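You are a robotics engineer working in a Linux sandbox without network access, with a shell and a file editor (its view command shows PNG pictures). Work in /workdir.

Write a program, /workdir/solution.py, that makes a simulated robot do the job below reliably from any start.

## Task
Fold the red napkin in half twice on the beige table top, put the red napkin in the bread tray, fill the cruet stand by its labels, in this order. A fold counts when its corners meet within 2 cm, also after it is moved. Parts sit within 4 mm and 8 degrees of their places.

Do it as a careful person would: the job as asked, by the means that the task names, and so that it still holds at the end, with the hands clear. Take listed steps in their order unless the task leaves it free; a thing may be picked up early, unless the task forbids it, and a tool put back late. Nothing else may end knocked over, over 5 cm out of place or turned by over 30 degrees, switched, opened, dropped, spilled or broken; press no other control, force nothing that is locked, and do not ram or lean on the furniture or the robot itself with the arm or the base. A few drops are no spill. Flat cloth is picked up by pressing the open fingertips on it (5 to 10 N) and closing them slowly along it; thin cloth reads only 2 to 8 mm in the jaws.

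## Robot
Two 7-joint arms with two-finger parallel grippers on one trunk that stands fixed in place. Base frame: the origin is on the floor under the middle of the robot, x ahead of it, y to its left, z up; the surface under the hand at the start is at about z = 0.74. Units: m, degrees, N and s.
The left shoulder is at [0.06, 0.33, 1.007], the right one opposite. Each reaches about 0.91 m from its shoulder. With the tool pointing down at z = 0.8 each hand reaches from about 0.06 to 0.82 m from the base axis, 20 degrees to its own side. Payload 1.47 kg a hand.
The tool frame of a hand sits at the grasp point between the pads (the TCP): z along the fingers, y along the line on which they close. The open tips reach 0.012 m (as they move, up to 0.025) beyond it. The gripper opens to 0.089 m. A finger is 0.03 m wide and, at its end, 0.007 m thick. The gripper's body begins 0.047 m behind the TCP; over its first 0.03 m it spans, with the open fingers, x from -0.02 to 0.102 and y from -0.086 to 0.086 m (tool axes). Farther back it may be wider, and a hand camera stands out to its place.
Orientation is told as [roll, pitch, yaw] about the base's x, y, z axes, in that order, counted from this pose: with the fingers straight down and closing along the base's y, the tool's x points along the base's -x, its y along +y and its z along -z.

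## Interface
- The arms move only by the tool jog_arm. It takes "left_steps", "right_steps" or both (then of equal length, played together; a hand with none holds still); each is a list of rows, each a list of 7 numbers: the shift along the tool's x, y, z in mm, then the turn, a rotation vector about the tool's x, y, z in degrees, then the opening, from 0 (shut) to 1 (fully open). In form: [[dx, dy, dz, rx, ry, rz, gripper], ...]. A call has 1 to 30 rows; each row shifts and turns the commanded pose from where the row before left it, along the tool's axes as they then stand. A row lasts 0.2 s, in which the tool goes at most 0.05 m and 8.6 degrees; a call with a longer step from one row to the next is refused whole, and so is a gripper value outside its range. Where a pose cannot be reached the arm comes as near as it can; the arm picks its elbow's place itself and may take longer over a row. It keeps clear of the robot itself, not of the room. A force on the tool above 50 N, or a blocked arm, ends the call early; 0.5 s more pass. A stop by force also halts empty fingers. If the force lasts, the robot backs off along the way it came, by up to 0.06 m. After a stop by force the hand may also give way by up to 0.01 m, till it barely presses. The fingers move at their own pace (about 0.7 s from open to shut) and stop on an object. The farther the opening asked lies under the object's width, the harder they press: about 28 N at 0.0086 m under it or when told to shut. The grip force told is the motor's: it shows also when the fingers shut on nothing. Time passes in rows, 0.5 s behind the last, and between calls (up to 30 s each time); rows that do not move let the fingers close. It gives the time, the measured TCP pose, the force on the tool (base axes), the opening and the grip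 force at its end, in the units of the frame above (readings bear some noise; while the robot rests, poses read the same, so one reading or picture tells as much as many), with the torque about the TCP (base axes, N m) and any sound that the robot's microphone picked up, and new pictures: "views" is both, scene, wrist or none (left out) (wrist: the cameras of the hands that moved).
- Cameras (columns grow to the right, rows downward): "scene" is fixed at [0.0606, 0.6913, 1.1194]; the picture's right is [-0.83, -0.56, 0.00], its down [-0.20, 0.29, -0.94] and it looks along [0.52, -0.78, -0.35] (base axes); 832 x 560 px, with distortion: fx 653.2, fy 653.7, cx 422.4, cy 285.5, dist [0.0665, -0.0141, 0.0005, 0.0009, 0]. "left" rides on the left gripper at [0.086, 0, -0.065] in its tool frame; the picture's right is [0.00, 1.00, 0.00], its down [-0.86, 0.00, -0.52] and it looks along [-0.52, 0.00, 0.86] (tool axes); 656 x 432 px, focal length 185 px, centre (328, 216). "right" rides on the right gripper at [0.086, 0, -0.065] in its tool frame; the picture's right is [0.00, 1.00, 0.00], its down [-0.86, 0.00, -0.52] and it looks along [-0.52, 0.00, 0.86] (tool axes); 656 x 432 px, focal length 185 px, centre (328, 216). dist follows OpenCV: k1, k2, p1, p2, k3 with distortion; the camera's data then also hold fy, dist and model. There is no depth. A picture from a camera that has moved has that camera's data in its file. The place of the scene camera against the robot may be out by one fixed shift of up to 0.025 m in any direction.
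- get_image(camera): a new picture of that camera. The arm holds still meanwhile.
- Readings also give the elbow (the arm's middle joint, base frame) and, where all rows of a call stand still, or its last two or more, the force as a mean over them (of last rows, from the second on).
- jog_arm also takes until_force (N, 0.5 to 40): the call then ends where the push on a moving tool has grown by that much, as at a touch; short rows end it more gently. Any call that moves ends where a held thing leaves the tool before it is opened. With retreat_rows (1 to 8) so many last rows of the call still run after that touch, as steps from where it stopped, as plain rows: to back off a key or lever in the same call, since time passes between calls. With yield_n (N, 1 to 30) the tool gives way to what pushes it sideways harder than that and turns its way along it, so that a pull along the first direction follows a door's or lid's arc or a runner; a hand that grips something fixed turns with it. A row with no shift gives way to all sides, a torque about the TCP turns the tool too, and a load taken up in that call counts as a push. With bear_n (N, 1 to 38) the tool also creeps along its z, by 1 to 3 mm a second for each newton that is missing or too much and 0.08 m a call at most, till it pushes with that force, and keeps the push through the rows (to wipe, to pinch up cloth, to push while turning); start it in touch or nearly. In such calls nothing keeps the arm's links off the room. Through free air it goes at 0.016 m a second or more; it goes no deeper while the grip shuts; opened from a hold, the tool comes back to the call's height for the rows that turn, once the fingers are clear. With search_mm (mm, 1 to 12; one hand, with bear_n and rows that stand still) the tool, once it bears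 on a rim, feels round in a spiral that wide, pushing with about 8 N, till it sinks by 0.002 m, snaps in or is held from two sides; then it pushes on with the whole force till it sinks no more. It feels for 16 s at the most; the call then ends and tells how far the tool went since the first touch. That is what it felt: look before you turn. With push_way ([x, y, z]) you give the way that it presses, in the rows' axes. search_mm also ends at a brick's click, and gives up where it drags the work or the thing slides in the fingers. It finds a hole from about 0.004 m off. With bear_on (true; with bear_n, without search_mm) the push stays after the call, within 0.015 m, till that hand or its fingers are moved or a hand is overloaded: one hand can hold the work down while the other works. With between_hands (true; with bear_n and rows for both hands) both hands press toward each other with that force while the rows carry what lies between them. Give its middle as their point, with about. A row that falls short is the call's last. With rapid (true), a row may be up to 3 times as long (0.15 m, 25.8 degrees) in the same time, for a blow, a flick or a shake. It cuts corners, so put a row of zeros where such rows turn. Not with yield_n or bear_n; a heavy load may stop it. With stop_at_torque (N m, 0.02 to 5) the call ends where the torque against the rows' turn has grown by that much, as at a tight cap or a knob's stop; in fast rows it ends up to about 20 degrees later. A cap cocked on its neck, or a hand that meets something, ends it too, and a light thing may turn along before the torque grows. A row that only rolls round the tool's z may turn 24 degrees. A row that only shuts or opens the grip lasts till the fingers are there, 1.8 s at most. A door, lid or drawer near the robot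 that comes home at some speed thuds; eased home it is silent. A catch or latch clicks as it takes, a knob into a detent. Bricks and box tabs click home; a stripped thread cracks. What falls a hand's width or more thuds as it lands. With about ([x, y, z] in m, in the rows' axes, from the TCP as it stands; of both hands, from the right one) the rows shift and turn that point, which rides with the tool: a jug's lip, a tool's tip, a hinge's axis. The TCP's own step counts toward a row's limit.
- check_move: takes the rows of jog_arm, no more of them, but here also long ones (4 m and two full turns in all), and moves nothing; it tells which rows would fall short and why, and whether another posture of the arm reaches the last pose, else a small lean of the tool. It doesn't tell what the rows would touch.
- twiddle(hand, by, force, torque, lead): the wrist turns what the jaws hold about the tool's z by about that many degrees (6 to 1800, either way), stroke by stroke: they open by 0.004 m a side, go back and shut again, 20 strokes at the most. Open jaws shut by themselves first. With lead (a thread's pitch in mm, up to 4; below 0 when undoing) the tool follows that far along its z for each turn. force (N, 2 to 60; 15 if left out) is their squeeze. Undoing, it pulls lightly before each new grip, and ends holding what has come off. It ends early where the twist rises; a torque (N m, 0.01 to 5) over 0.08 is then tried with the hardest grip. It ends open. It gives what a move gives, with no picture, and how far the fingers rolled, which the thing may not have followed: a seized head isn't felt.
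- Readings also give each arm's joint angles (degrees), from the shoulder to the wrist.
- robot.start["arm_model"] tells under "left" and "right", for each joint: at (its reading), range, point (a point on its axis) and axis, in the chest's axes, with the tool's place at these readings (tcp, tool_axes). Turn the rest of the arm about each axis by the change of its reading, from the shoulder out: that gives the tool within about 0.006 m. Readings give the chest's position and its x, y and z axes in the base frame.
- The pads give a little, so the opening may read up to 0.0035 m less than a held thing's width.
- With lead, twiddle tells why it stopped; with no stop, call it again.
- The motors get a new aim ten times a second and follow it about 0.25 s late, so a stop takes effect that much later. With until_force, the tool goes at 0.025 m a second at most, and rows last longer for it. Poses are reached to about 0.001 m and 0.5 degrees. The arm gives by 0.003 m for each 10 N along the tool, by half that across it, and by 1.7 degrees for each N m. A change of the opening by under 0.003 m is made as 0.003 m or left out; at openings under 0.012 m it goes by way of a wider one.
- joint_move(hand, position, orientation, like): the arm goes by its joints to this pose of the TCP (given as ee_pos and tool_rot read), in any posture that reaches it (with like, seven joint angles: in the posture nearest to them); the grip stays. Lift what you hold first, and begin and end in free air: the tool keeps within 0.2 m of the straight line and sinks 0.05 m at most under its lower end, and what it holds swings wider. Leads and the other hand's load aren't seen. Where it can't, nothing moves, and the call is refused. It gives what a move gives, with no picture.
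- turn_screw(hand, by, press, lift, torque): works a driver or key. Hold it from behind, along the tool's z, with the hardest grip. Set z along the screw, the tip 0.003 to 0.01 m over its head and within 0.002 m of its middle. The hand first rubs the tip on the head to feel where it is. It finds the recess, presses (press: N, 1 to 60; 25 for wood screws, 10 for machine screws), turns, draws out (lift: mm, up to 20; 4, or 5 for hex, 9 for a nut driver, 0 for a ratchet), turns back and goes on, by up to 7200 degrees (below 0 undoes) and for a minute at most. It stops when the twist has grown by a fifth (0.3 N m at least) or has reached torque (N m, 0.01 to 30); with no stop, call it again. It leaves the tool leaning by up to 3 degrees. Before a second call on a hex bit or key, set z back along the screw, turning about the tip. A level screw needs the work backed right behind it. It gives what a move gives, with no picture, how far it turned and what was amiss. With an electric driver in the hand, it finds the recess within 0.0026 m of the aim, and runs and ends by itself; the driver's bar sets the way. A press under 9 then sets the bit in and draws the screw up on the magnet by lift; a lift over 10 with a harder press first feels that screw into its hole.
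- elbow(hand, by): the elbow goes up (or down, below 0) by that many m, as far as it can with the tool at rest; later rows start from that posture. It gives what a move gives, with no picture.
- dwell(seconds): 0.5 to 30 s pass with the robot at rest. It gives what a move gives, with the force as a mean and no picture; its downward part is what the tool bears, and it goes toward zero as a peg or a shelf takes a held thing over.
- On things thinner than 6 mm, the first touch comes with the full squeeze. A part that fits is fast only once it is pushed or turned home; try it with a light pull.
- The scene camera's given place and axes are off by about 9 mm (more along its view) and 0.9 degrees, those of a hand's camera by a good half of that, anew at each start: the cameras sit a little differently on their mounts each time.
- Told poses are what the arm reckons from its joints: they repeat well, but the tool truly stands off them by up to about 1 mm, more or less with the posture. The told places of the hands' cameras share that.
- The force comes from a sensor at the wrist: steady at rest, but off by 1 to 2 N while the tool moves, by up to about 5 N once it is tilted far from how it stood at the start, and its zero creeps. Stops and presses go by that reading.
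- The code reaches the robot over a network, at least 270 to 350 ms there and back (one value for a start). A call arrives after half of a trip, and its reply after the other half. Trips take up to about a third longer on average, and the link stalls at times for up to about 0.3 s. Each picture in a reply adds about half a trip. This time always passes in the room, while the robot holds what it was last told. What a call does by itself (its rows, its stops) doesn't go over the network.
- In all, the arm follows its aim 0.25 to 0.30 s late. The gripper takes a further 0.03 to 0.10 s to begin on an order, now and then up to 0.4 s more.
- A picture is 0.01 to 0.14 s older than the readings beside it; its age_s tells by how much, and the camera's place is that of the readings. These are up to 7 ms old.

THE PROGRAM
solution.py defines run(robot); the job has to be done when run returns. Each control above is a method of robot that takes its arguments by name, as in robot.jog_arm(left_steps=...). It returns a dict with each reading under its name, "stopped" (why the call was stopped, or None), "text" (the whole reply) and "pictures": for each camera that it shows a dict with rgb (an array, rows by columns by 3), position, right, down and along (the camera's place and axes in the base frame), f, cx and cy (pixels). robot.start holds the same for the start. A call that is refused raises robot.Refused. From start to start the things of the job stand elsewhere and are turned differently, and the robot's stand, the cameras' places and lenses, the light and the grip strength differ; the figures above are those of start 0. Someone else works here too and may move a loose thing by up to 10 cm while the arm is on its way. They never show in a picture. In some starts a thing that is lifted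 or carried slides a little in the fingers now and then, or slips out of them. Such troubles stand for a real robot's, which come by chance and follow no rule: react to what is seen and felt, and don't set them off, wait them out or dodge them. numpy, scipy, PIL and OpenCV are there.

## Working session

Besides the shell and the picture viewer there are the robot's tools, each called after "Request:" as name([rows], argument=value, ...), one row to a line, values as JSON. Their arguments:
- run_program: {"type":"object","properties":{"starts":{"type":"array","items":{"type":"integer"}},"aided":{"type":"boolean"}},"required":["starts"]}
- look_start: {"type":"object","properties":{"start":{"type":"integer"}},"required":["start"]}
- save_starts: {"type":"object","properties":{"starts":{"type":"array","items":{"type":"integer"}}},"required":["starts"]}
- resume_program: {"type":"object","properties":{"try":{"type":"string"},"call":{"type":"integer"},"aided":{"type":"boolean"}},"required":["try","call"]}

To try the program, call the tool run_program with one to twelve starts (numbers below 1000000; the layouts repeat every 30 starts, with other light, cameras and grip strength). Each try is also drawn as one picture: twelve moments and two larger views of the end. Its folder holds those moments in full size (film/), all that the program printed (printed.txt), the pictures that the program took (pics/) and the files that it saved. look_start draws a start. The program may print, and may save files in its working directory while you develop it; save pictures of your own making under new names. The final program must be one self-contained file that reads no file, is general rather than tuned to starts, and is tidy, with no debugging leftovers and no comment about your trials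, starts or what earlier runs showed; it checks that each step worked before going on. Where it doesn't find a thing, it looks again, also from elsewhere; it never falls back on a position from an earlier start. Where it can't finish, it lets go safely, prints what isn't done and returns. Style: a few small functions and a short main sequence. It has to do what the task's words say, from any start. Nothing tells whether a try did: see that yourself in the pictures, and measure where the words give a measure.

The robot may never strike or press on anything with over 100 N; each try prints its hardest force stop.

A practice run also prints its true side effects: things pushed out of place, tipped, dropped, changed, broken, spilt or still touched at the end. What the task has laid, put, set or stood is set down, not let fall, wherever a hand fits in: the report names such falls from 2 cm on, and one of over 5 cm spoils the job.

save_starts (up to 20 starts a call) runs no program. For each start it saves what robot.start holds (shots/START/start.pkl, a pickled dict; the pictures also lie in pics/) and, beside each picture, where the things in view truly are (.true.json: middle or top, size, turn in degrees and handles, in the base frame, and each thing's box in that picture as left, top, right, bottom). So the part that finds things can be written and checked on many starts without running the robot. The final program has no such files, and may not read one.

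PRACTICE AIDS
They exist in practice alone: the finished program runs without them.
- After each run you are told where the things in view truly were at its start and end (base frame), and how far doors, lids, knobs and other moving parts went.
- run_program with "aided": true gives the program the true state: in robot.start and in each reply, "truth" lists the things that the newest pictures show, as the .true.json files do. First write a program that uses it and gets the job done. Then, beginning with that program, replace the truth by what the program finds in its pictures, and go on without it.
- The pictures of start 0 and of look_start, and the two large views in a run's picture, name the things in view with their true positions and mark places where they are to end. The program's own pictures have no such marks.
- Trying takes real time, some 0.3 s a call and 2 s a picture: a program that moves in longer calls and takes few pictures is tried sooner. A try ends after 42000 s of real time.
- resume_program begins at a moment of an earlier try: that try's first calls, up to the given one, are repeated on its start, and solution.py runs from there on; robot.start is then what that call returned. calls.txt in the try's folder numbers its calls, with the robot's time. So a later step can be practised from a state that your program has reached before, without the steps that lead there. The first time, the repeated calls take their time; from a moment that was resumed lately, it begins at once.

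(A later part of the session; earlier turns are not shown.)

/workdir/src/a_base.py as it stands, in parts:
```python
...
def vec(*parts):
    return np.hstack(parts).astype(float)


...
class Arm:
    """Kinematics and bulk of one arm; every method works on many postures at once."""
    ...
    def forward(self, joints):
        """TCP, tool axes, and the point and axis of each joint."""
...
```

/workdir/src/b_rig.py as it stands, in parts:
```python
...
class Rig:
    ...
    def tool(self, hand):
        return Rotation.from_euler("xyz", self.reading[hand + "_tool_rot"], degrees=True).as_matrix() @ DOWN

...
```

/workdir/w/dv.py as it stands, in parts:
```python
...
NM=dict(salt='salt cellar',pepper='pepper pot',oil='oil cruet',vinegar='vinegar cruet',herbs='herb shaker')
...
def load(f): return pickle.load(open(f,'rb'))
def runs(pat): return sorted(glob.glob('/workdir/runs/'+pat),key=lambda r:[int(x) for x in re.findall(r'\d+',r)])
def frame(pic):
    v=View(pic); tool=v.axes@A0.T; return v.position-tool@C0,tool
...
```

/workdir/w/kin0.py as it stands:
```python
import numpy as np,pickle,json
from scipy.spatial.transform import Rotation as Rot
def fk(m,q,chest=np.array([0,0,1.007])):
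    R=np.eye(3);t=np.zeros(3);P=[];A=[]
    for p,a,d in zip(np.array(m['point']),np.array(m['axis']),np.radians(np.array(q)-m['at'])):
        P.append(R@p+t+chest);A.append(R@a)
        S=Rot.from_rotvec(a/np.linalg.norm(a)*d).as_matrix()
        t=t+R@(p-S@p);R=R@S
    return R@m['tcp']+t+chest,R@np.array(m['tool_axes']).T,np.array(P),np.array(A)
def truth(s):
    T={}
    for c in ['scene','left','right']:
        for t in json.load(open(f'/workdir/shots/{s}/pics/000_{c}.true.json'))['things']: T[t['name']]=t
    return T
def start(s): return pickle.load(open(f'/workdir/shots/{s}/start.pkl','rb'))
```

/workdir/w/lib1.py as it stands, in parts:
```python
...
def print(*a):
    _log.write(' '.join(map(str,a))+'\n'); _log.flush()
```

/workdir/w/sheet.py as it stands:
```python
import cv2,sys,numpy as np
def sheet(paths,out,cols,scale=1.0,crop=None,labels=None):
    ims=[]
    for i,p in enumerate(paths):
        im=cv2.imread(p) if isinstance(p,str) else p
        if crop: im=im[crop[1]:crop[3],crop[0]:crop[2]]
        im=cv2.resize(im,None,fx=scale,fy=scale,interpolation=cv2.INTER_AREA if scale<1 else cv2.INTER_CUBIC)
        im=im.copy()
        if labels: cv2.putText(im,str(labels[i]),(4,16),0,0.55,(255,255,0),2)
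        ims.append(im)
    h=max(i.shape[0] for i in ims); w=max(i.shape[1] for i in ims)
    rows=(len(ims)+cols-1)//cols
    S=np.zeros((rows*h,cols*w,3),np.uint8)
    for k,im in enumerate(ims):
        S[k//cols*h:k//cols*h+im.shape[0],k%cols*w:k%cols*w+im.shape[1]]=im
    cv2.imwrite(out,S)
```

Request:
run_program(starts=[0,1,5,10,12,17,19,20,22,25,26,27], aided=true)

```text
start 0: the program ran to its end; ended at 185 s after 110 calls; force stops 0; side effects: none; picture: runs/007_start0/film.png
truly, at the start (base frame, m): red napkin middle [0.484, 0.128, 0.76], its own corners [[0.366, 0.164, 0.757], [0.454, 0.118, 0.741], [0.6, 0.097, 0.741], [0.422, 0.185, 0.765]], 20% lying open; beige table top top [0.66, -0.05, 0.74], turned -90.0 degrees; set basket top [0.433, -0.25, 0.744], turned -89.0 degrees; salt cellar middle [0.845, -0.327, 0.771], turned -75.0 degrees; pepper pot middle [0.484, -0.07, 0.771], turned -162.0 degrees; oil cruet middle [0.678, -0.252, 0.787], turned 99.0 degrees; vinegar cruet middle [0.734, -0.206, 0.787], turned 173.0 degrees; herb shaker middle [0.726, 0.165, 0.771], turned -127.0 degrees; bread tray middle [0.433, -0.25, 0.757], turned -89.0 degrees; cruet stand middle [0.712, -0.02, 0.752], turned -90.0 degrees
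truly, at the end (base frame, m): red napkin middle [0.484, 0.128, 0.76], its own corners [[0.366, 0.164, 0.757], [0.454, 0.118, 0.741], [0.6, 0.097, 0.741], [0.422, 0.185, 0.765]], 20% lying open; beige table top top [0.66, -0.05, 0.74], turned -90.0 degrees; set basket top [0.433, -0.25, 0.744], turned -89.0 degrees; salt cellar middle [0.721, 0.08, 0.776], turned -58.0 degrees; pepper pot middle [0.721, 0.029, 0.776], turned 157.0 degrees; oil cruet middle [0.722, -0.02, 0.792], turned 177.0 degrees; vinegar cruet middle [0.722, -0.07, 0.792], turned -101.0 degrees; herb shaker middle [0.721, -0.12, 0.776], turned -98.0 degrees; bread tray middle [0.433, -0.25, 0.757], turned -89.0 degrees
truly, parts that move: dough mixer speed dial turns from 0 (shut) to 120 (open) degrees: 0 at the start, 0 to 0 on the way, 0 at the end; dough mixer guard turns from 0 (shut) to 80 (open) degrees: 0 at the start, 0 to 0 on the way, 0 at the end

start 1: the program ran to its end; ended at 174 s after 107 calls; force stops 0; side effects: none; picture: runs/007_start1/film.png
truly, at the start (base frame, m): red napkin middle [0.507, 0.167, 0.759], its own corners [[0.457, 0.264, 0.741], [0.476, 0.171, 0.741], [0.603, 0.084, 0.741], [0.451, 0.238, 0.762]], 22% lying open; beige table top top [0.66, 0.0, 0.74], turned -90.0 degrees; set basket top [0.439, -0.19, 0.744], turned -84.0 degrees; salt cellar middle [0.614, 0.001, 0.771], turned -131.0 degrees; pepper pot middle [0.605, -0.167, 0.771], turned 161.0 degrees; oil cruet middle [0.733, -0.163, 0.787], turned 67.0 degrees; vinegar cruet middle [0.625, -0.089, 0.787], turned 116.0 degrees; herb shaker middle [0.751, 0.2, 0.771], turned -86.0 degrees; bread tray middle [0.439, -0.19, 0.757], turned -84.0 degrees
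truly, at the end (base frame, m): red napkin middle [0.507, 0.167, 0.759], its own corners [[0.457, 0.264, 0.741], [0.476, 0.171, 0.741], [0.605, 0.083, 0.741], [0.451, 0.238, 0.762]], 22% lying open; beige table top top [0.66, 0.0, 0.74], turned -90.0 degrees; set basket top [0.439, -0.19, 0.744], turned -84.0 degrees; salt cellar middle [0.596, 0.034, 0.756], turned -37.0 degrees; pepper pot middle [0.593, -0.044, 0.756], turned 119.0 degrees; oil cruet middle [0.721, 0.028, 0.792], turned 82.0 degrees; vinegar cruet middle [0.721, -0.02, 0.792], turned 33.0 degrees; herb shaker middle [0.722, -0.069, 0.776], turned -105.0 degrees; bread tray middle [0.439, -0.19, 0.757], turned -84.0 degrees
truly, parts that move: dough mixer speed dial turns from 0 (shut) to 120 (open) degrees: 0 at the start, 0 to 0 on the way, 0 at the end; dough mixer guard turns from 0 (shut) to 80 (open) degrees: 0 at the start, 0 to 0 on the way, 0 at the end

start 5: the program ran to its end; ended at 223 s after 116 calls; force stops 0; side effects: none; picture: runs/007_start5/film.png
truly, at the start (base frame, m): red napkin middle [0.54, 0.045, 0.756], its own corners [[0.464, 0.149, 0.741], [0.516, 0.055, 0.741], [0.602, -0.012, 0.741], [0.682, 0.09, 0.741]], 29% lying open; beige table top top [0.71, -0.05, 0.74], turned -90.0 degrees; set basket top [0.521, -0.199, 0.744], turned -87.0 degrees; salt cellar middle [0.645, -0.359, 0.771], turned 109.0 degrees; pepper pot middle [0.685, -0.263, 0.771], turned 114.0 degrees; oil cruet middle [0.757, -0.271, 0.787], turned 80.0 degrees; vinegar cruet middle [0.722, -0.188, 0.787], turned 12.0 degrees; herb shaker middle [0.666, -0.044, 0.771], turned 174.0 degrees; bread tray middle [0.521, -0.199, 0.757], turned -87.0 degrees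; cruet stand middle [0.762, -0.02, 0.752], turned -90.0 degrees
truly, at the end (base frame, m): red napkin middle [0.54, 0.045, 0.756], its own corners [[0.464, 0.149, 0.741], [0.516, 0.055, 0.741], [0.602, -0.012, 0.741], [0.682, 0.09, 0.741]], 29% lying open; beige table top top [0.71, -0.05, 0.74], turned -90.0 degrees; set basket top [0.521, -0.199, 0.744], turned -87.0 degrees; salt cellar middle [0.77, 0.083, 0.776], turned -125.0 degrees; pepper pot middle [0.771, 0.035, 0.776], turned 171.0 degrees; oil cruet middle [0.77, -0.016, 0.792], turned 129.0 degrees; vinegar cruet middle [0.772, -0.067, 0.792], turned 51.0 degrees; herb shaker middle [0.771, -0.118, 0.776], turned -120.0 degrees; bread tray middle [0.521, -0.199, 0.757], turned -87.0 degrees
truly, parts that move: drinks fridge door turns from 0 (shut) to 112 (open) degrees: 0 at the start, 0 to 0 on the way, 0 at the end

start 10: the program ran to its end; ended at 74 s after 45 calls; force stops 0; side effects: set pepper is still touched; picture: runs/007_start10/film.png
truly, at the start (base frame, m): red napkin middle [0.477, 0.075, 0.759], its own corners [[0.368, 0.147, 0.748], [0.453, 0.091, 0.742], [0.57, 0.037, 0.741], [0.421, 0.119, 0.773]], 22% lying open; beige table top top [0.66, 0.0, 0.74], turned -90.0 degrees; set basket top [0.416, -0.199, 0.744], turned -91.0 degrees; salt cellar middle [0.736, -0.173, 0.771], turned -3.0 degrees; pepper pot middle [0.71, -0.259, 0.771], turned -167.0 degrees; oil cruet middle [0.624, -0.284, 0.787], turned -139.0 degrees; vinegar cruet middle [0.668, -0.134, 0.787], turned -106.0 degrees; herb shaker middle [0.639, 0.315, 0.771], turned 161.0 degrees; bread tray middle [0.416, -0.199, 0.757], turned -91.0 degrees; cruet stand middle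 [0.712, 0.03, 0.752], turned -90.0 degrees
truly, at the end (base frame, m): red napkin middle [0.477, 0.075, 0.759], its own corners [[0.368, 0.147, 0.748], [0.453, 0.091, 0.742], [0.57, 0.037, 0.741], [0.421, 0.119, 0.773]], 22% lying open; beige table top top [0.66, 0.0, 0.74], turned -90.0 degrees; set basket top [0.416, -0.199, 0.744], turned -91.0 degrees; salt cellar middle [0.721, 0.129, 0.776], turned 64.0 degrees; pepper pot middle [0.71, -0.259, 0.908], turned -167.0 degrees; oil cruet middle [0.624, -0.284, 0.787], turned -139.0 degrees; vinegar cruet middle [0.668, -0.134, 0.787], turned -106.0 degrees; herb shaker middle [0.639, 0.315, 0.771], turned 161.0 degrees; cruet set leaflet middle [0.895, -0.026, 0.873], turned -89.0 degrees; cruet stand middle [0.712, 0.03, 0.752], turned -90.0 degrees; bread tray middle [0.416, -0.199, 0.757], turned -91.0 degrees

start 12: the program ran to its end; ended at 208 s after 112 calls; force stops 0; side effects: none; picture: runs/007_start12/film.png
truly, at the start (base frame, m): red napkin middle [0.596, 0.12, 0.759], its own corners [[0.526, 0.22, 0.742], [0.575, 0.131, 0.741], [0.663, 0.012, 0.776], [0.552, 0.167, 0.786]], 22% lying open; beige table top top [0.71, -0.05, 0.74], turned -90.0 degrees; set basket top [0.51, -0.272, 0.744], turned -91.0 degrees; salt cellar middle [0.684, -0.088, 0.771], turned 104.0 degrees; pepper pot middle [0.678, 0.017, 0.771], turned -102.0 degrees; oil cruet middle [0.737, -0.222, 0.787], turned 126.0 degrees; vinegar cruet middle [0.674, -0.197, 0.787], turned -124.0 degrees; herb shaker middle [0.764, 0.171, 0.771], turned 54.0 degrees; bread tray middle [0.51, -0.272, 0.757], turned -91.0 degrees; cruet stand middle [0.762, -0.02, 0.752], turned -90.0 degrees
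truly, at the end (base frame, m): red napkin middle [0.66, 0.079, 0.756], its own corners [[0.578, 0.222, 0.741], [0.607, 0.099, 0.742], [0.76, 0.041, 0.779], [0.594, 0.113, 0.765]], 27% lying open; beige table top top [0.71, -0.05, 0.74], turned -90.0 degrees; set basket top [0.51, -0.272, 0.744], turned -91.0 degrees; salt cellar middle [0.766, 0.076, 0.776], turned 101.0 degrees; pepper pot middle [0.769, 0.026, 0.776], turned -128.0 degrees; oil cruet middle [0.769, -0.025, 0.792], turned -143.0 degrees; vinegar cruet middle [0.769, -0.075, 0.792], turned -41.0 degrees; herb shaker middle [0.77, -0.124, 0.776], turned 110.0 degrees; measuring jug middle [0.0, 0.626, 0.955], turned 90.0 degrees; bread tray middle [0.51, -0.272, 0.757], turned -91.0 degrees
truly, parts that move: dough mixer speed dial turns from 0 (shut) to 120 (open) degrees: 0 at the start, 0 to 0 on the way, 0 at the end; dough mixer guard turns from 0 (shut) to 80 (open) degrees: 0 at the start, 0 to 0 on the way, 0 at the end

start 17: the program ran to its end; ended at 222 s after 119 calls; force stops 0; side effects: none; picture: runs/007_start17/film.png
truly, at the start (base frame, m): red napkin middle [0.545, 0.187, 0.76], its own corners [[0.465, 0.278, 0.76], [0.532, 0.192, 0.741], [0.619, 0.13, 0.741], [0.526, 0.249, 0.773]], 19% lying open; beige table top top [0.71, 0.05, 0.74], turned -90.0 degrees; set basket top [0.486, -0.132, 0.744], turned -92.0 degrees; salt cellar middle [0.678, 0.048, 0.771], turned -162.0 degrees; pepper pot middle [0.684, -0.012, 0.771], turned 153.0 degrees; oil cruet middle [0.662, -0.261, 0.787], turned -123.0 degrees; vinegar cruet middle [0.712, -0.108, 0.787], turned 172.0 degrees; herb shaker middle [0.699, 0.256, 0.771], turned -66.0 degrees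; drinks fridge door middle [0.48, -0.637, 0.956], turned to 0.0 degrees (shut 0.0, open 112.0); drink can middle [0.67, -0.548, 0.852], turned -92.0 degrees; drink can middle [0.669, -0.639, 0.852], turned -90.0 degrees; drink can middle [0.668, -0.46, 0.852], turned -91.0 degrees; drink can middle [0.749, -0.549, 0.852], turned -92.0 degrees; drink can middle [0.75, -0.641, 0.852], turned -92.0 degrees; drink can middle [0.748, -0.459, 0.852], turned -90.0 degrees
truly, at the end (base frame, m): red napkin middle [0.545, 0.187, 0.76], its own corners [[0.465, 0.278, 0.76], [0.532, 0.192, 0.741], [0.619, 0.13, 0.741], [0.526, 0.249, 0.773]], 19% lying open; beige table top top [0.71, 0.05, 0.74], turned -90.0 degrees; set basket top [0.486, -0.132, 0.744], turned -92.0 degrees; salt cellar middle [0.767, 0.188, 0.776], turned -118.0 degrees; pepper pot middle [0.769, 0.137, 0.776], turned 107.0 degrees; oil cruet middle [0.772, 0.088, 0.792], turned -158.0 degrees; vinegar cruet middle [0.771, 0.036, 0.792], turned -106.0 degrees; herb shaker middle [0.772, -0.013, 0.776], turned -102.0 degrees; bread tray middle [0.486, -0.132, 0.757], turned -92.0 degrees
truly, parts that move: drinks fridge door turns from 0 (shut) to 112 (open) degrees: 0 at the start, 0 to 0 on the way, 0 at the end; dough mixer speed dial turns from 0 (shut) to 120 (open) degrees: 0 at the start, 0 to 0 on the way, 0 at the end; dough mixer guard turns from 0 (shut) to 80 (open) degrees: 0 at the start, 0 to 0 on the way, 0 at the end

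start 19: the program ran to its end; ended at 220 s after 114 calls; force stops 0; side effects: none; picture: runs/007_start19/film.png
truly, at the start (base frame, m): red napkin middle [0.511, 0.116, 0.758], its own corners [[0.42, 0.214, 0.748], [0.493, 0.136, 0.741], [0.626, 0.076, 0.741], [0.464, 0.164, 0.783]], 23% lying open; beige table top top [0.61, -0.05, 0.74], turned -90.0 degrees; set basket top [0.39, -0.221, 0.744], turned -79.0 degrees; salt cellar middle [0.583, -0.351, 0.771], turned 50.0 degrees; pepper pot middle [0.57, -0.226, 0.771], turned 49.0 degrees; oil cruet middle [0.64, -0.311, 0.787], turned 97.0 degrees; vinegar cruet middle [0.652, -0.246, 0.787], turned 121.0 degrees; herb shaker middle [0.739, 0.066, 0.771], turned 113.0 degrees; cruet stand middle [0.662, -0.02, 0.752], turned -90.0 degrees; bread tray middle [0.39, -0.221, 0.757], turned -79.0 degrees
truly, at the end (base frame, m): red napkin middle [0.511, 0.116, 0.758], its own corners [[0.42, 0.214, 0.748], [0.493, 0.136, 0.741], [0.625, 0.073, 0.741], [0.465, 0.164, 0.783]], 23% lying open; beige table top top [0.61, -0.05, 0.74], turned -90.0 degrees; set basket top [0.39, -0.221, 0.744], turned -79.0 degrees; salt cellar middle [0.667, 0.079, 0.776], turned -140.0 degrees; pepper pot middle [0.668, 0.026, 0.776], turned 25.0 degrees; oil cruet middle [0.666, -0.023, 0.792], turned -88.0 degrees; vinegar cruet middle [0.669, -0.071, 0.792], turned 31.0 degrees; herb shaker middle [0.669, -0.124, 0.776], turned -153.0 degrees; bread tray middle [0.39, -0.221, 0.757], turned -79.0 degrees
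truly, parts that move: drinks fridge door turns from 0 (shut) to 112 (open) degrees: 0 at the start, 0 to 0 on the way, 0 at the end

start 20: the program ran to its end; ended at 188 s after 109 calls; force stops 0; side effects: none; picture: runs/007_start20/film.png
truly, at the start (base frame, m): red napkin middle [0.382, 0.122, 0.76], its own corners [[0.28, 0.202, 0.746], [0.355, 0.133, 0.742], [0.439, 0.124, 0.749], [0.336, 0.167, 0.778]], 22% lying open; beige table top top [0.56, 0.0, 0.74], turned -90.0 degrees; set basket top [0.336, -0.171, 0.744], turned -97.0 degrees; salt cellar middle [0.628, -0.177, 0.771], turned 67.0 degrees; pepper pot middle [0.514, -0.22, 0.771], turned 123.0 degrees; oil cruet middle [0.6, -0.289, 0.787], turned -129.0 degrees; vinegar cruet middle [0.522, -0.022, 0.787], turned 168.0 degrees; herb shaker middle [0.663, 0.291, 0.771], turned -171.0 degrees; drinks fridge door middle [0.33, -0.687, 0.956], turned to 0.0 degrees (shut 0.0, open 112.0); drink can middle [0.519, -0.689, 0.852], turned -90.0 degrees; drink can middle [0.52, -0.598, 0.852], turned -92.0 degrees; drink can middle [0.518, -0.51, 0.852], turned -91.0 degrees; cruet stand middle [0.612, 0.03, 0.752], turned -90.0 degrees; drink can middle [0.6, -0.691, 0.852], turned -92.0 degrees; drink can middle [0.599, -0.6, 0.852], turned -92.0 degrees; drink can middle [0.598, -0.509, 0.852], turned -90.0 degrees
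truly, at the end (base frame, m): red napkin middle [0.382, 0.122, 0.76], its own corners [[0.28, 0.202, 0.746], [0.355, 0.133, 0.742], [0.439, 0.124, 0.749], [0.336, 0.167, 0.778]], 22% lying open; beige table top top [0.56, 0.0, 0.74], turned -90.0 degrees; set basket top [0.336, -0.171, 0.744], turned -97.0 degrees; salt cellar middle [0.628, -0.177, 0.771], turned 67.0 degrees; pepper pot middle [0.621, 0.081, 0.776], turned 149.0 degrees; oil cruet middle [0.622, 0.031, 0.792], turned -168.0 degrees; vinegar cruet middle [0.621, -0.02, 0.792], turned 129.0 degrees; herb shaker middle [0.621, -0.07, 0.776], turned 67.0 degrees; bread tray middle [0.336, -0.171, 0.757], turned -97.0 degrees
truly, parts that move: drinks fridge door turns from 0 (shut) to 112 (open) degrees: 0 at the start, 0 to 0 on the way, 0 at the end; dough mixer speed dial turns from 0 (shut) to 120 (open) degrees: 0 at the start, 0 to 0 on the way, 0 at the end; dough mixer guard turns from 0 (shut) to 80 (open) degrees: 0 at the start, 0 to 0 on the way, 0 at the end

start 22: the program ran to its end; ended at 222 s after 119 calls; force stops 0; side effects: none; picture: runs/007_start22/film.png
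truly, at the start (base frame, m): red napkin middle [0.588, 0.274, 0.758], its own corners [[0.492, 0.372, 0.741], [0.566, 0.281, 0.741], [0.71, 0.228, 0.741], [0.573, 0.349, 0.769]], 23% lying open; beige table top top [0.71, 0.1, 0.74], turned -90.0 degrees; set basket top [0.466, -0.026, 0.744], turned -90.0 degrees; salt cellar middle [0.715, -0.154, 0.771], turned 103.0 degrees; pepper pot middle [0.644, 0.084, 0.771], turned 11.0 degrees; oil cruet middle [0.641, -0.101, 0.787], turned -133.0 degrees; vinegar cruet middle [0.67, -0.025, 0.787], turned 44.0 degrees; herb shaker middle [0.684, 0.36, 0.771], turned 111.0 degrees; drinks fridge door middle [0.48, -0.588, 0.956], turned to 0.0 degrees (shut 0.0, open 112.0); bread tray middle [0.466, -0.026, 0.757], turned -90.0 degrees; drink can middle [0.669, -0.59, 0.852], turned -90.0 degrees; drink can middle [0.67, -0.498, 0.852], turned -92.0 degrees; cruet stand middle [0.762, 0.13, 0.752], turned -90.0 degrees; drink can middle [0.667, -0.41, 0.852], turned -91.0 degrees; drink can middle [0.75, -0.592, 0.852], turned -92.0 degrees; drink can middle [0.749, -0.5, 0.852], turned -92.0 degrees
truly, at the end (base frame, m): red napkin middle [0.588, 0.274, 0.758], its own corners [[0.492, 0.372, 0.741], [0.566, 0.281, 0.741], [0.71, 0.228, 0.741], [0.573, 0.349, 0.769]], 23% lying open; beige table top top [0.71, 0.1, 0.74], turned -90.0 degrees; set basket top [0.466, -0.026, 0.744], turned -90.0 degrees; salt cellar middle [0.773, 0.229, 0.776], turned 129.0 degrees; pepper pot middle [0.771, 0.177, 0.776], turned -38.0 degrees; oil cruet middle [0.773, 0.128, 0.792], turned 145.0 degrees; vinegar cruet middle [0.772, 0.077, 0.792], turned -2.0 degrees; herb shaker middle [0.772, 0.028, 0.776], turned 60.0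 degrees; bread tray middle [0.466, -0.026, 0.757], turned -90.0 degrees
truly, parts that move: drinks fridge door turns from 0 (shut) to 112 (open) degrees: 0 at the start, 0 to 0 on the way, 0 at the end; dough mixer speed dial turns from 0 (shut) to 120 (open) degrees: 0 at the start, 0 to 0 on the way, 0 at the end; dough mixer guard turns from 0 (shut) to 80 (open) degrees: 0 at the start, 0 to 0 on the way, 0 at the end

start 25: the program ran to its end; ended at 235 s after 119 calls; force stops 0; side effects: none; picture: runs/007_start25/film.png
truly, at the start (base frame, m): red napkin middle [0.429, 0.098, 0.758], its own corners [[0.347, 0.203, 0.744], [0.393, 0.099, 0.741], [0.498, 0.08, 0.741], [0.436, 0.111, 0.759]], 22% lying open; beige table top top [0.61, -0.05, 0.74], turned -90.0 degrees; set basket top [0.383, -0.233, 0.744], turned -93.0 degrees; salt cellar middle [0.633, -0.182, 0.771], turned -101.0 degrees; pepper pot middle [0.576, 0.029, 0.771], turned 157.0 degrees; oil cruet middle [0.697, -0.251, 0.787], turned -13.0 degrees; vinegar cruet middle [0.547, -0.098, 0.787], turned 140.0 degrees; herb shaker middle [0.73, -0.098, 0.771], turned -24.0 degrees; bread tray middle [0.383, -0.233, 0.757], turned -93.0 degrees; cruet stand middle [0.662, -0.02, 0.752], turned -90.0 degrees
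truly, at the end (base frame, m): red napkin middle [0.429, 0.098, 0.758], its own corners [[0.347, 0.203, 0.744], [0.393, 0.099, 0.741], [0.498, 0.08, 0.741], [0.436, 0.111, 0.759]], 22% lying open; beige table top top [0.61, -0.05, 0.74], turned -90.0 degrees; set basket top [0.383, -0.233, 0.744], turned -93.0 degrees; salt cellar middle [0.674, 0.086, 0.776], turned -90.0 degrees; pepper pot middle [0.672, 0.037, 0.776], turned 102.0 degrees; oil cruet middle [0.672, -0.016, 0.792], turned 37.0 degrees; vinegar cruet middle [0.671, -0.063, 0.792], turned 90.0 degrees; herb shaker middle [0.671, -0.114, 0.776], turned 82.0 degrees; bread tray middle [0.383, -0.233, 0.757], turned -93.0 degrees
truly, parts that move: dough mixer speed dial turns from 0 (shut) to 120 (open) degrees: 0 at the start, 0 to 0 on the way, 0 at the end

start 26: the program ran to its end; ended at 201 s after 113 calls; force stops 0; side effects: none; picture: runs/007_start26/film.png
truly, at the start (base frame, m): red napkin middle [0.467, 0.135, 0.76], its own corners [[0.403, 0.232, 0.744], [0.444, 0.142, 0.742], [0.529, 0.096, 0.741], [0.491, 0.181, 0.766]], 20% lying open; beige table top top [0.66, 0.0, 0.74], turned -90.0 degrees; set basket top [0.425, -0.183, 0.744], turned -85.0 degrees; salt cellar middle [0.745, -0.134, 0.771], turned -22.0 degrees; pepper pot middle [0.787, -0.026, 0.771], turned -82.0 degrees; oil cruet middle [0.712, -0.293, 0.787], turned 25.0 degrees; vinegar cruet middle [0.638, -0.116, 0.787], turned -103.0 degrees; herb shaker middle [0.642, 0.116, 0.771], turned -91.0 degrees; bread tray middle [0.425, -0.183, 0.757], turned -85.0 degrees
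truly, at the end (base frame, m): red napkin middle [0.467, 0.135, 0.76], its own corners [[0.403, 0.232, 0.744], [0.444, 0.142, 0.742], [0.529, 0.096, 0.741], [0.491, 0.181, 0.766]], 20% lying open; beige table top top [0.66, 0.0, 0.74], turned -90.0 degrees; set basket top [0.425, -0.183, 0.744], turned -85.0 degrees; salt cellar middle [0.724, 0.132, 0.776], turned 57.0 degrees; pepper pot middle [0.721, 0.083, 0.776], turned 179.0 degrees; oil cruet middle [0.723, 0.032, 0.792], turned 171.0 degrees; vinegar cruet middle [0.72, -0.02, 0.792], turned -38.0 degrees; herb shaker middle [0.72, -0.067, 0.776], turned -1.0 degrees; bread tray middle [0.425, -0.183, 0.757], turned -85.0 degrees

start 27: the program ran to its end; ended at 252 s after 127 calls; force stops 0; side effects: none; picture: runs/007_start27/film.png
truly, at the start (base frame, m): red napkin middle [0.548, 0.085, 0.761], its own corners [[0.456, 0.148, 0.758], [0.531, 0.089, 0.741], [0.62, 0.005, 0.775], [0.514, 0.137, 0.784]], 18% lying open; set basket top [0.432, -0.209, 0.744], turned -88.0 degrees; salt cellar middle [0.622, 0.029, 0.771], turned -15.0 degrees; pepper pot middle [0.665, -0.294, 0.771], turned 102.0 degrees; oil cruet middle [0.606, -0.231, 0.787], turned -31.0 degrees; vinegar cruet middle [0.751, -0.134, 0.787], turned 64.0 degrees; herb shaker middle [0.582, 0.237, 0.771], turned -155.0 degrees; drinks fridge door middle [0.43, -0.687, 0.956], turned to 0.0 degrees (shut 0.0, open 112.0); drink can middle [0.62, -0.598, 0.852], turned -92.0 degrees; drink can middle [0.619, -0.689, 0.852], turned -90.0 degrees; drink can middle [0.618, -0.51, 0.852], turned -91.0 degrees; drink can middle [0.699, -0.6, 0.852], turned -92.0 degrees; drink can middle [0.7, -0.691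, 0.852], turned -92.0 degrees; drink can middle [0.698, -0.509, 0.852], turned -90.0 degrees
truly, at the end (base frame, m): red napkin middle [0.608, 0.108, 0.758], its own corners [[0.472, 0.118, 0.756], [0.566, 0.09, 0.741], [0.731, 0.096, 0.802], [0.555, 0.1, 0.773]], 23% lying open; beige table top top [0.66, 0.0, 0.74], turned -90.0 degrees; set basket top [0.432, -0.209, 0.744], turned -88.0 degrees; salt cellar middle [0.715, 0.123, 0.776], turned -8.0 degrees; pepper pot middle [0.715, 0.072, 0.776], turned -136.0 degrees; oil cruet middle [0.715, 0.022, 0.792], turned -74.0 degrees; vinegar cruet middle [0.712, -0.028, 0.792], turned -166.0 degrees; herb shaker middle [0.712, -0.078, 0.776], turned -108.0 degrees; bread tray middle [0.432, -0.209, 0.757], turned -88.0 degrees
truly, parts that move: drinks fridge door turns from 0 (shut) to 112 (open) degrees: 0 at the start, 0 to 0 on the way, 0 at the end; dough mixer speed dial turns from 0 (shut) to 120 (open) degrees: 0 at the start, 0 to 0 on the way, 0 at the end; dough mixer guard turns from 0 (shut) to 80 (open) degrees: 0 at the start, 0 to 0 on the way, 0 at the end
```

```bash
cd /workdir; grep -hE "STOP|LOST|MOVED|REFUSED|Error|SOUND|NO PLAN" runs/007_*/log.txt | sed 's/#[0-9]* t[0-9.]*//' | cut -c1-150 | sort | uniq -c | sort -rn | head -20; echo; grep -A22 "^salt" runs/007_start1/log.txt | head -24 | cut -c1-190;  tail -n 8 runs/007_start10/log.txt | cut -c1-200; for s in 5 12 17 25 27; do grep -hE "^END|^dz" runs/007_start$s/log.txt | sed 's/END\(.\{5\}\).*\], \([0-9]*\), .*err/\1 tilt \2/' | tr '\n' ' '; echo; done
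```

```text
     10    STOP stopped in row 13 (right hand): the force on the tool changed by as much as was asked; the
      8    STOP stopped in row 7 (right hand): the force on the tool changed by as much as was asked; the 
      8    STOP stopped in row 3 (right hand): it sank and bears again, or is held from two sides; the com
      7    STOP stopped in row 7 (left hand): the force on the tool changed by as much as was asked; the c
      5    STOP stopped in row 3 (left hand): it sank and bears again, or is held from two sides; the comm
      5    STOP stopped in row 14 (left hand): the force on the tool changed by as much as was asked; the 
      4    STOP stopped in row 13 (left hand): the force on the tool changed by as much as was asked; the 
      3 LOST
      3    STOP stopped in row 8 (right hand): the force on the tool changed by as much as was asked; the 
      3    STOP stopped in row 14 (right hand): the force on the tool changed by as much as was asked; the
      3    STOP stopped in row 12 (left hand): the force on the tool changed by as much as was asked; the 
      2    STOP stopped in row 6 (right hand): the force on the tool changed by as much as was asked; the 
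      2    STOP stopped in row 2 (right hand): the arm was blocked (forearm on something outside); the com
      2    STOP stopped in row 11 (right hand): the force on the tool changed by as much as was asked; the
      2    STOP stopped in row 10 (left hand): the force on the tool changed by as much as was asked; the 
      2    STOP stopped (left hand): the held thing left the tool; the commanded pose is now the measured 
      1 REFUSED joint_move it found no way there; nothing moved
      1 MOVED LATE [ 0.645 -0.359  0.74 ] [ 0.742 -0.349]
      1 MOVED LATE [ 0.633 -0.182  0.74 ] [ 0.56  -0.201]
      1 MOVED LATE [ 0.605 -0.167  0.74 ] [ 0.576 -0.08 ]

salt left 0 merit 0.016 0.015 q [31. 37.  0. 71. -0. 72.  0.]
#19 t38.4 wall152 over left [  0.614   0.001   0.93  -31.     -0.034   0.137] q [31. 37. -0. 71.  0. 72. -0.] F [-0.3, 0.0, -0.3] w 0.0888
#24 t45.8 wall184 grip left [  0.614   0.001   0.796 -30.5     0.289   0.294] q [31. 45. -0. 81. -0. 54.  1.] F [-0.3, -0.2, -0.1] w 0.0313
([0.614, 0.001, 0.771], 0, [0.74, 0.802])
#27 t48.4 wall197 held left [  0.614   0.002   0.93  -30.5     0.203   0.345] q [31. 37.  0. 71. -1. 72.  0.] F [-0.7, -0.2, -1.1] w 0.0313
([0.615, 0.002, 0.905], 0, [0.874, 0.936])
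place merit 0.015 q [17. 53.  0. 45. -0. 83.  0.]
  #28 t50.5 STOP stopped (left hand): the held thing left the tool; the commanded pose is now the measured 
  #28 SOUND ['heard: thud']
([0.57, 0.052, 0.756], 94, [0.731, 0.781])
LOST
pepper left 15 merit 0.014 0.013 q [ 40.  49.   0.  55.   9.  64. -35.]
#32 t56.4 wall279 over left [  0.604  -0.166   0.93  -72.313   4.434 -14.225] q [ 39.  50.   2.  54.   8.  64. -35.] F [-0.6, -0.1, -0.2] w 0.0888
MOVED LATE [ 0.605 -0.167  0.74 ] [ 0.576 -0.08 ]
pepper left 28 merit 0.013 0.012 q [ 42.  23.   0. 101. -27.  35.  53.]
#38 t65.0 wall315 over left [ 0.572 -0.08   0.93  -8.475 27.654 -4.399] q [ 42.  23.  -1. 101. -26.  34.  52.] F [-0.7, 0.2, -0.1] w 0.0544
#43 t72.5 wall341 grip left [ 0.572 -0.079  0.794 -8.15  28.04  -3.83 ] q [ 47.  37.  -8. 104. -35.  19.  64.] F [-0.4, 0.4, 2.5] w 0.0315
([0.576, -0.079, 0.771], 0, [0.74, 0.802])
#46 t75.1 wall358 held left [ 0.572 -0.079  0.929 -8.15  28.04  -3.83 ] q [ 43.  23.  -2. 101. -27.  34.  53.] F [-0.7, 0.3, -0.9] w 0.0315
([0.576, -0.079, 0.906], 0, [0.875, 0.937])
place merit 0.012 q [21. 30.  0. 94. -0. 29.  0.]
  #47 t77.4 STOP stopped (left hand): the held thing left the tool; the commanded pose is now the measured 
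  #47 SOUND ['heard: thud']
             ~~~~~~~~~~~~~~~~~~^^^^^^
           ~~~~~~~~~~~~^^
Refused: it found no way there; nothing moved

dz 0.0013  salt tilt 0 [-0.002  0.   ] dz 0.0234 dz 0.0064  pepp tilt 0 [0.    0.005] dz 0.0037  oil  tilt 0 [-0.001  0.001] dz 0.0192 dz 0.0014  vine tilt 0 [0.001 0.   ] dz 0.018 dz 0.0011  herb tilt 0 [ 0.    -0.001] 
dz 0.0102 dz 0.0098  salt tilt 0 [-0.005 -0.004] dz 0.0007  pepp tilt 0 [0.    0.001] dz 0.0014  oil  tilt 0 [0. 0.] dz 0.0009  vine tilt 0 [0. 0.] dz 0.0009  herb tilt 0 [0.001 0.001] 
dz 0.018 dz -0.0006  salt tilt 0 [-0.006  0.002] dz 0.0017  pepp tilt 0 [-0.002  0.   ] dz 0.019 dz 0.0017  oil  tilt 0 [0.001 0.001] dz 0.0008  vine tilt 0 [-0.001 -0.002] dz 0.0217 dz 0.0183  herb tilt 0 [0.003 0.007] 
dz 0.018 dz -0.0003  salt tilt 0 [0.003 0.005] dz 0.0009  pepp tilt 0 [0.001 0.001] dz 0.0011  oil  tilt 0 [ 0.001 -0.002] dz 0.0061  vine tilt 0 [-0.001  0.002] dz 0.0206 dz 0.0011  herb tilt 0 [-0.001  0.001] 
dz 0.0067  salt tilt 0 [0.    0.003] dz 0.0181 dz 0.0007  pepp tilt 0 [-0.006 -0.001] dz 0.0207 dz 0.0005  oil  tilt 0 [0.    0.001] dz 0.0154 dz 0.0004  vine tilt 0 [-0.003 -0.008] dz 0.0012  herb tilt 0 [-0.003  0.001] 
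```

```bash
cd /workdir; grep -A12 "^salt" runs/007_start20/log.txt | head -16 | cut -c1-190; grep -B8 "REFUSED" runs/007_start10/log.txt | cut -c1-190; tail -n 3 runs/007_start10/calls.txt | cut -c1-300; grep -h "rest\|survey" runs/007_start20/log.txt | cut -c1-150; grep -B3 -A3 -m1 search runs/007_start17/log.txt | cut -c1-330; for s in 0 1 5 10 12 17 19 20 22 25 26 27; do echo -n "$s: "; grep -h " grip " runs/007_start$s/log.txt | awk '{printf "%s ",$NF}'; echo; done
```

```text
salt right 15 merit 0.015 0.014 q [ 15.  14.   0. 110.  -0.  41.   0.]
#20 t39.1 wall144 over right [ 0.626 -0.177  0.93  15.013 14.366  3.954] q [ 18.  14.  -3. 110.   1.  41.  -1.] F [-0.1, 0.1, 0.0] w 0.0888
  #24 t45.2 STOP stopped in row 2 (right hand): the arm was blocked (forearm on something outside); the com
#24 t45.2 wall167 touch right [ 0.618 -0.165  0.827 15.486 15.542  4.205] q [ 17.  23.  -0. 118.  -0.  24.   2.] F [0.1, -0.5, -0.1] w 0.054
salt right 15 merit 0.015 0.014 q [ 15.  14.   0. 110.  -0.  41.   0.]
#26 t48.7 wall179 over right [ 0.626 -0.178  0.93  15.073 14.631  3.738] q [ 16.  14.  -1. 110.  -0.  41.   0.] F [-0.1, 0.0, -0.1] w 0.054
  #30 t54.2 STOP stopped in row 2 (right hand): the arm was blocked (forearm on something outside); the com
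#30 t54.2 wall200 touch right [ 0.618 -0.169  0.83  15.014 15.139  4.161] q [ 16.  22.  -0. 117.  -0.  25.   1.] F [-0.1, -0.7, -0.1] w 0.054
pepper left 15 merit 0.015 0.014 q [50. 39.  0. 72. -0. 54.  0.]
#33 t63.0 wall232 over left [  0.513  -0.217   0.93  -50.573   9.804 -11.617] q [50. 39.  1. 72. -1. 54.  0.] F [0.0, -1.2, 0.2] w 0.0888
#38 t70.5 wall263 grip left [  0.512  -0.218   0.795 -50.026   9.487 -11.621] q [49. 49.  1. 79. -1. 38.  1.] F [0.0, -1.3, 0.4] w 0.0316
([0.514, -0.22, 0.771], 0, [0.74, 0.802])
#41 t73.2 wall279 held left [  0.512  -0.219   0.93  -50.026   9.487 -11.621] q [49. 39.  2. 72. -2. 54.  1.] F [0.1, -1.0, -0.1] w 0.0316
([0.514, -0.221, 0.906], 0, [0.875, 0.937])
place merit 0.014 q [ 24.  19.   0. 104.  -0.  42.   0.]
([0.622, 0.079, 0.906], 0, [0.875, 0.937])
END salt ([0.721, 0.129, 0.776], 0, [0.745, 0.807]) err [ 0.    -0.001]
pepper right 40 merit 0.01 0.009 q [ 20.  47.   0.  61. -39.  85. 112.]
#36 t63.3 wall247 over right [  0.71   -0.254   0.93  -83.709   4.113 -39.588] q [ 20.  47.   1.  60. -39.  85. 112.] F [0.5, 0.5, -0.4] w 0.0888
#41 t70.7 wall275 grip right [  0.71   -0.254   0.793 -83.636   4.362 -39.862] q [ 20.  56.  -1.  66. -40.  73. 120.] F [0.4, 0.5, -0.7] w 0.0316
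([0.71, -0.259, 0.771], 0, [0.74, 0.802])
#44 t73.2 wall290 held right [  0.709  -0.253   0.93  -83.636   4.362 -39.862] q [ 20.  47.   1.  60. -39.  85. 112.] F [0.5, 0.5, -2.0] w 0.0316
([0.71, -0.259, 0.908], 0, [0.877, 0.939])
place merit 0.01 q [ 22.  64.   0.  36.  40.  70. -81.]
REFUSED joint_move it found no way there; nothing moved
42 71.0 s get_image
43 73.2 s jog_arm
44 73.5 s get_image
#5 t10.7 wall39 rest right [  0.281  -0.17    1.1   -50.     -0.153  -0.129] q [ 35. -39.   0. 129.   0.  91.  86.] F [-0.3, -0.1, 0.0] w 0.0888
#7 t15.7 wall57 survey left [ 0.44   0.13   1.02  89.887  0.127 15.   ] q [ 25.  -3.   9. 111. -12.  81. 127.] F [-0.1, 0.1, 0.0] w 0.0888
#9 t18.4 wall68 survey left [ 0.56 -0.03  1.   90.   -0.   14.8 ] q [ 40.  42.   0.  51. -12.  97. 130.] F [0.2, -0.5, 0.2] w 0.0888
#11 t22.1 wall80 survey left [ 0.48   0.18   1.02  -0.1   14.9   -0.026] q [ 21. -16.   1. 129.  -7.  53.  25.] F [0.0, -0.7, 0.4] w 0.0888
#14 t26.5 wall97 survey right [  0.44   -0.15    1.02  -90.173   0.15  -15.101] q [ 30.  -5.   2. 113. -13.  80. 126.] F [-0.1, 0.0, 0.4] w 0.0888
#16 t29.1 wall109 survey right [  0.56   -0.04    1.    -90.013  -0.101 -14.9  ] q [ 36.  29.  -0.  72. -12.  88. 126.] F [-0.2, -0.3, 0.1] w 0.0888
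#18 t32.7 wall121 survey right [ 0.48  -0.18   1.02  -0.161 15.001  0.251] q [ 24. -17.  -2. 130.  -7.  53.  26.] F [-0.1, -0.1, 0.3] w 0.0888
  #35 t55.2 STOP stopped in row 7 (left hand): the force on the tool changed by as much as was asked; the c
#35 t55.2 wall223 down left [  0.769   0.182   0.817 -11.961  14.54   -2.78 ] q [12. 50.  0. 73. -1. 42.  0.] F [-0.2, 0.2, -0.4] w 0.032
dz 0.018
#36 t73.8 wall321 search left [  0.763   0.182   0.798 -12.214  15.031  -3.353] q [11. 50.  1. 77. -0. 38. -0.] F [0.6, -4.4, 6.1] w 0.032
time: 73.8
left_ee_pos: [0.7628, 0.1821, 0.7981]
left_tool_rot: [0.1, 15.4, 167.8]
0: 0.0319 0.0316 0.0319 0.0319 0.0316 
1: 0.0313 0.0315 0.0319 0.0315 0.0315 
5: 0.0321 0.0321 0.0316 0.0316 0.0321 
10: 0.0316 0.0316 
12: 0.0312 0.0312 0.0315 0.032 0.032 
17: 0.032 0.032 0.0317 0.032 0.0317 
19: 0.0317 0.0317 0.0317 0.0317 0.0317 
20: 0.0316 0.0316 0.0316 0.0316 
22: 0.0316 0.0319 0.0316 0.0319 0.0316 
25: 0.032 0.0316 0.032 0.032 0.0316 
26: 0.0319 0.0319 0.0315 0.0315 0.0315 
27: 0.0312 0.0319 0.0317 0.0319 0.0319 0.0317 
```

```bash
cd /workdir; python3 - <<'E'
exec(open('w/dv.py').read())
# slide check: bottle centre in tool frame for grip/held/above/hover
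for run in runs('007*'):
    out=[]
    for n,k in NM.items():
        P=[]
        for tag in('grip','held','above','hover'):
            fs=sorted(glob.glob(f'{run}/shot_*_{n}-{tag}.pkl'))
            if not fs: continue
            d=load(fs[-1]); tcp,tool=frame(d['pic']); P.append(np.r_[tool.T@(d['truth'][k]['centre']-tcp)*1000,d['truth'][k]['tilt']])
        if P: P=np.array(P); out.append(n[:3]+str(np.abs(P-P[0]).max(0).round().astype(int)))
    print(run.split('start')[-1],*out)
ims=[];lab=[]
for run,n in (('007_start0','salt'),('007_start5','oil'),('007_start19','herbs')):
    for tag in('low','grip','held','hover'):
        f=sorted(glob.glob(f'runs/{run}/shot_*_{n}-{tag}.pkl'))[-1]; ims.append(load(f)['pic']['rgb'][40:340,148:508,::-1]); lab.append(n+tag)
sheet(ims,'w/a.jpg',4,1.3,labels=lab)
E
```

```text
0 sal[0 1 0 0] pep[1 1 4 1] oil[1 1 0 0] vin[1 1 1 0] her[2 1 4 1]
1 sal[111  94 152  94] pep[116  67 110  90] oil[0 0 1 0] vin[2 1 0 1] her[1 1 0 1]
5 sal[0 0 0 1] pep[3 1 5 2] oil[1 1 3 0] vin[1 1 1 1] her[1 0 1 0]
10 sal[1 1 0 0] pep[0 0 0 0]
12 sal[1 1 7 2] pep[0 1 0 0] oil[0 1 0 1] vin[1 1 0 1] her[0 0 0 0]
17 sal[1 1 1 0] pep[1 1 1 0] oil[1 1 1 0] vin[1 1 1 0] her[1 0 0 0]
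19 sal[0 2 0 0] pep[1 1 1 0] oil[2 1 1 1] vin[1 1 1 0] her[2 1 1 1]
20 pep[1 0 1 0] oil[1 0 0 0] vin[1 1 1 0] her[1 2 0 0]
22 sal[1 1 2 1] pep[2 0 0 0] oil[2 1 2 0] vin[1 0 1 0] her[1 1 1 0]
25 sal[1 1 1 1] pep[1 1 0 0] oil[0 1 1 0] vin[1 1 0 0] her[1 2 0 0]
26 sal[1 1 1 1] pep[3 3 1 0] oil[2 1 0 1] vin[1 1 1 0] her[1 0 0 1]
27 sal[1 1 3 6] pep[0 1 0 0] oil[1 0 1 0] vin[1 1 1 0] her[0 1 1 1]
```

View /workdir/w/a.jpg

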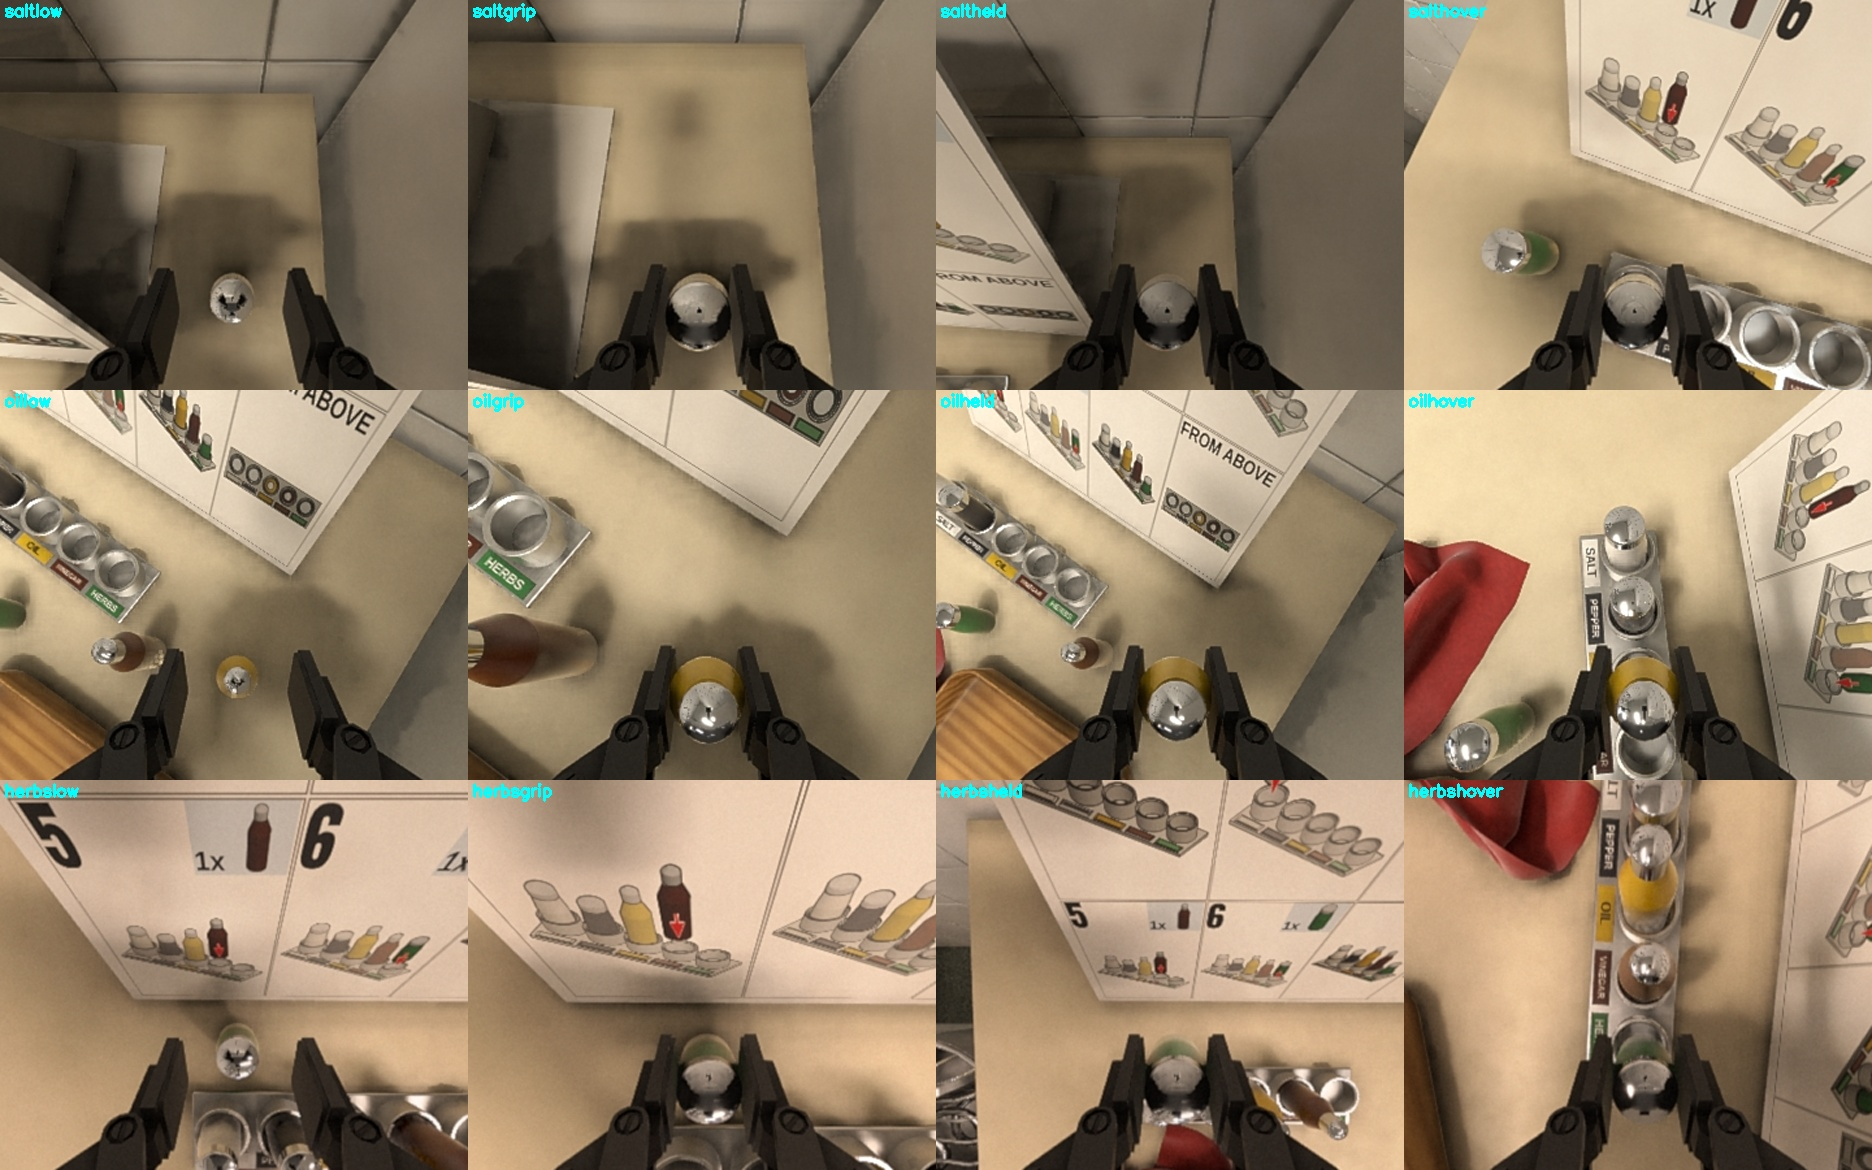

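```bash
cd /workdir; ls runs/007_start20/film; python3 - <<'E'
exec(open('w/dv.py').read())
from kin0 import start
o=start(20); A=Arm(o,'right'); q=vec(17,23,0,118,0,24,2)[None]; tcp,tool,P,X=A.forward(q); print(P[0],X[0,5])
fs=sorted(glob.glob('runs/007_start20/film/*'))[2:4]
ims=[cv2.imread(f) for f in fs]
for f in sorted(glob.glob('runs/007_start20/shot_*salt-low*'))[:1]+sorted(glob.glob('runs/007_start20/shot_*right_survey*'))[:1]: ims.append(load(f)['pic']['rgb'][...,::-1])
sheet(ims,'w/a.jpg',2,1)
E
```

```text
00_0s.png
01_16s.png
02_29s.png
03_47s.png
04_59s.png
05_76s.png
06_91s.png
07_109s.png
08_124s.png
09_149s.png
10_166s.png
11_188s.png
[[ 0.06  -0.33   1.007]
 [ 0.06  -0.33   1.007]
 [ 0.169 -0.297  1.277]
 [ 0.216 -0.282  1.256]
 [ 0.479 -0.202  1.039]
 [ 0.479 -0.202  1.039]
 [ 0.574 -0.173  0.965]] [-0.292  0.956  0.   ]
```

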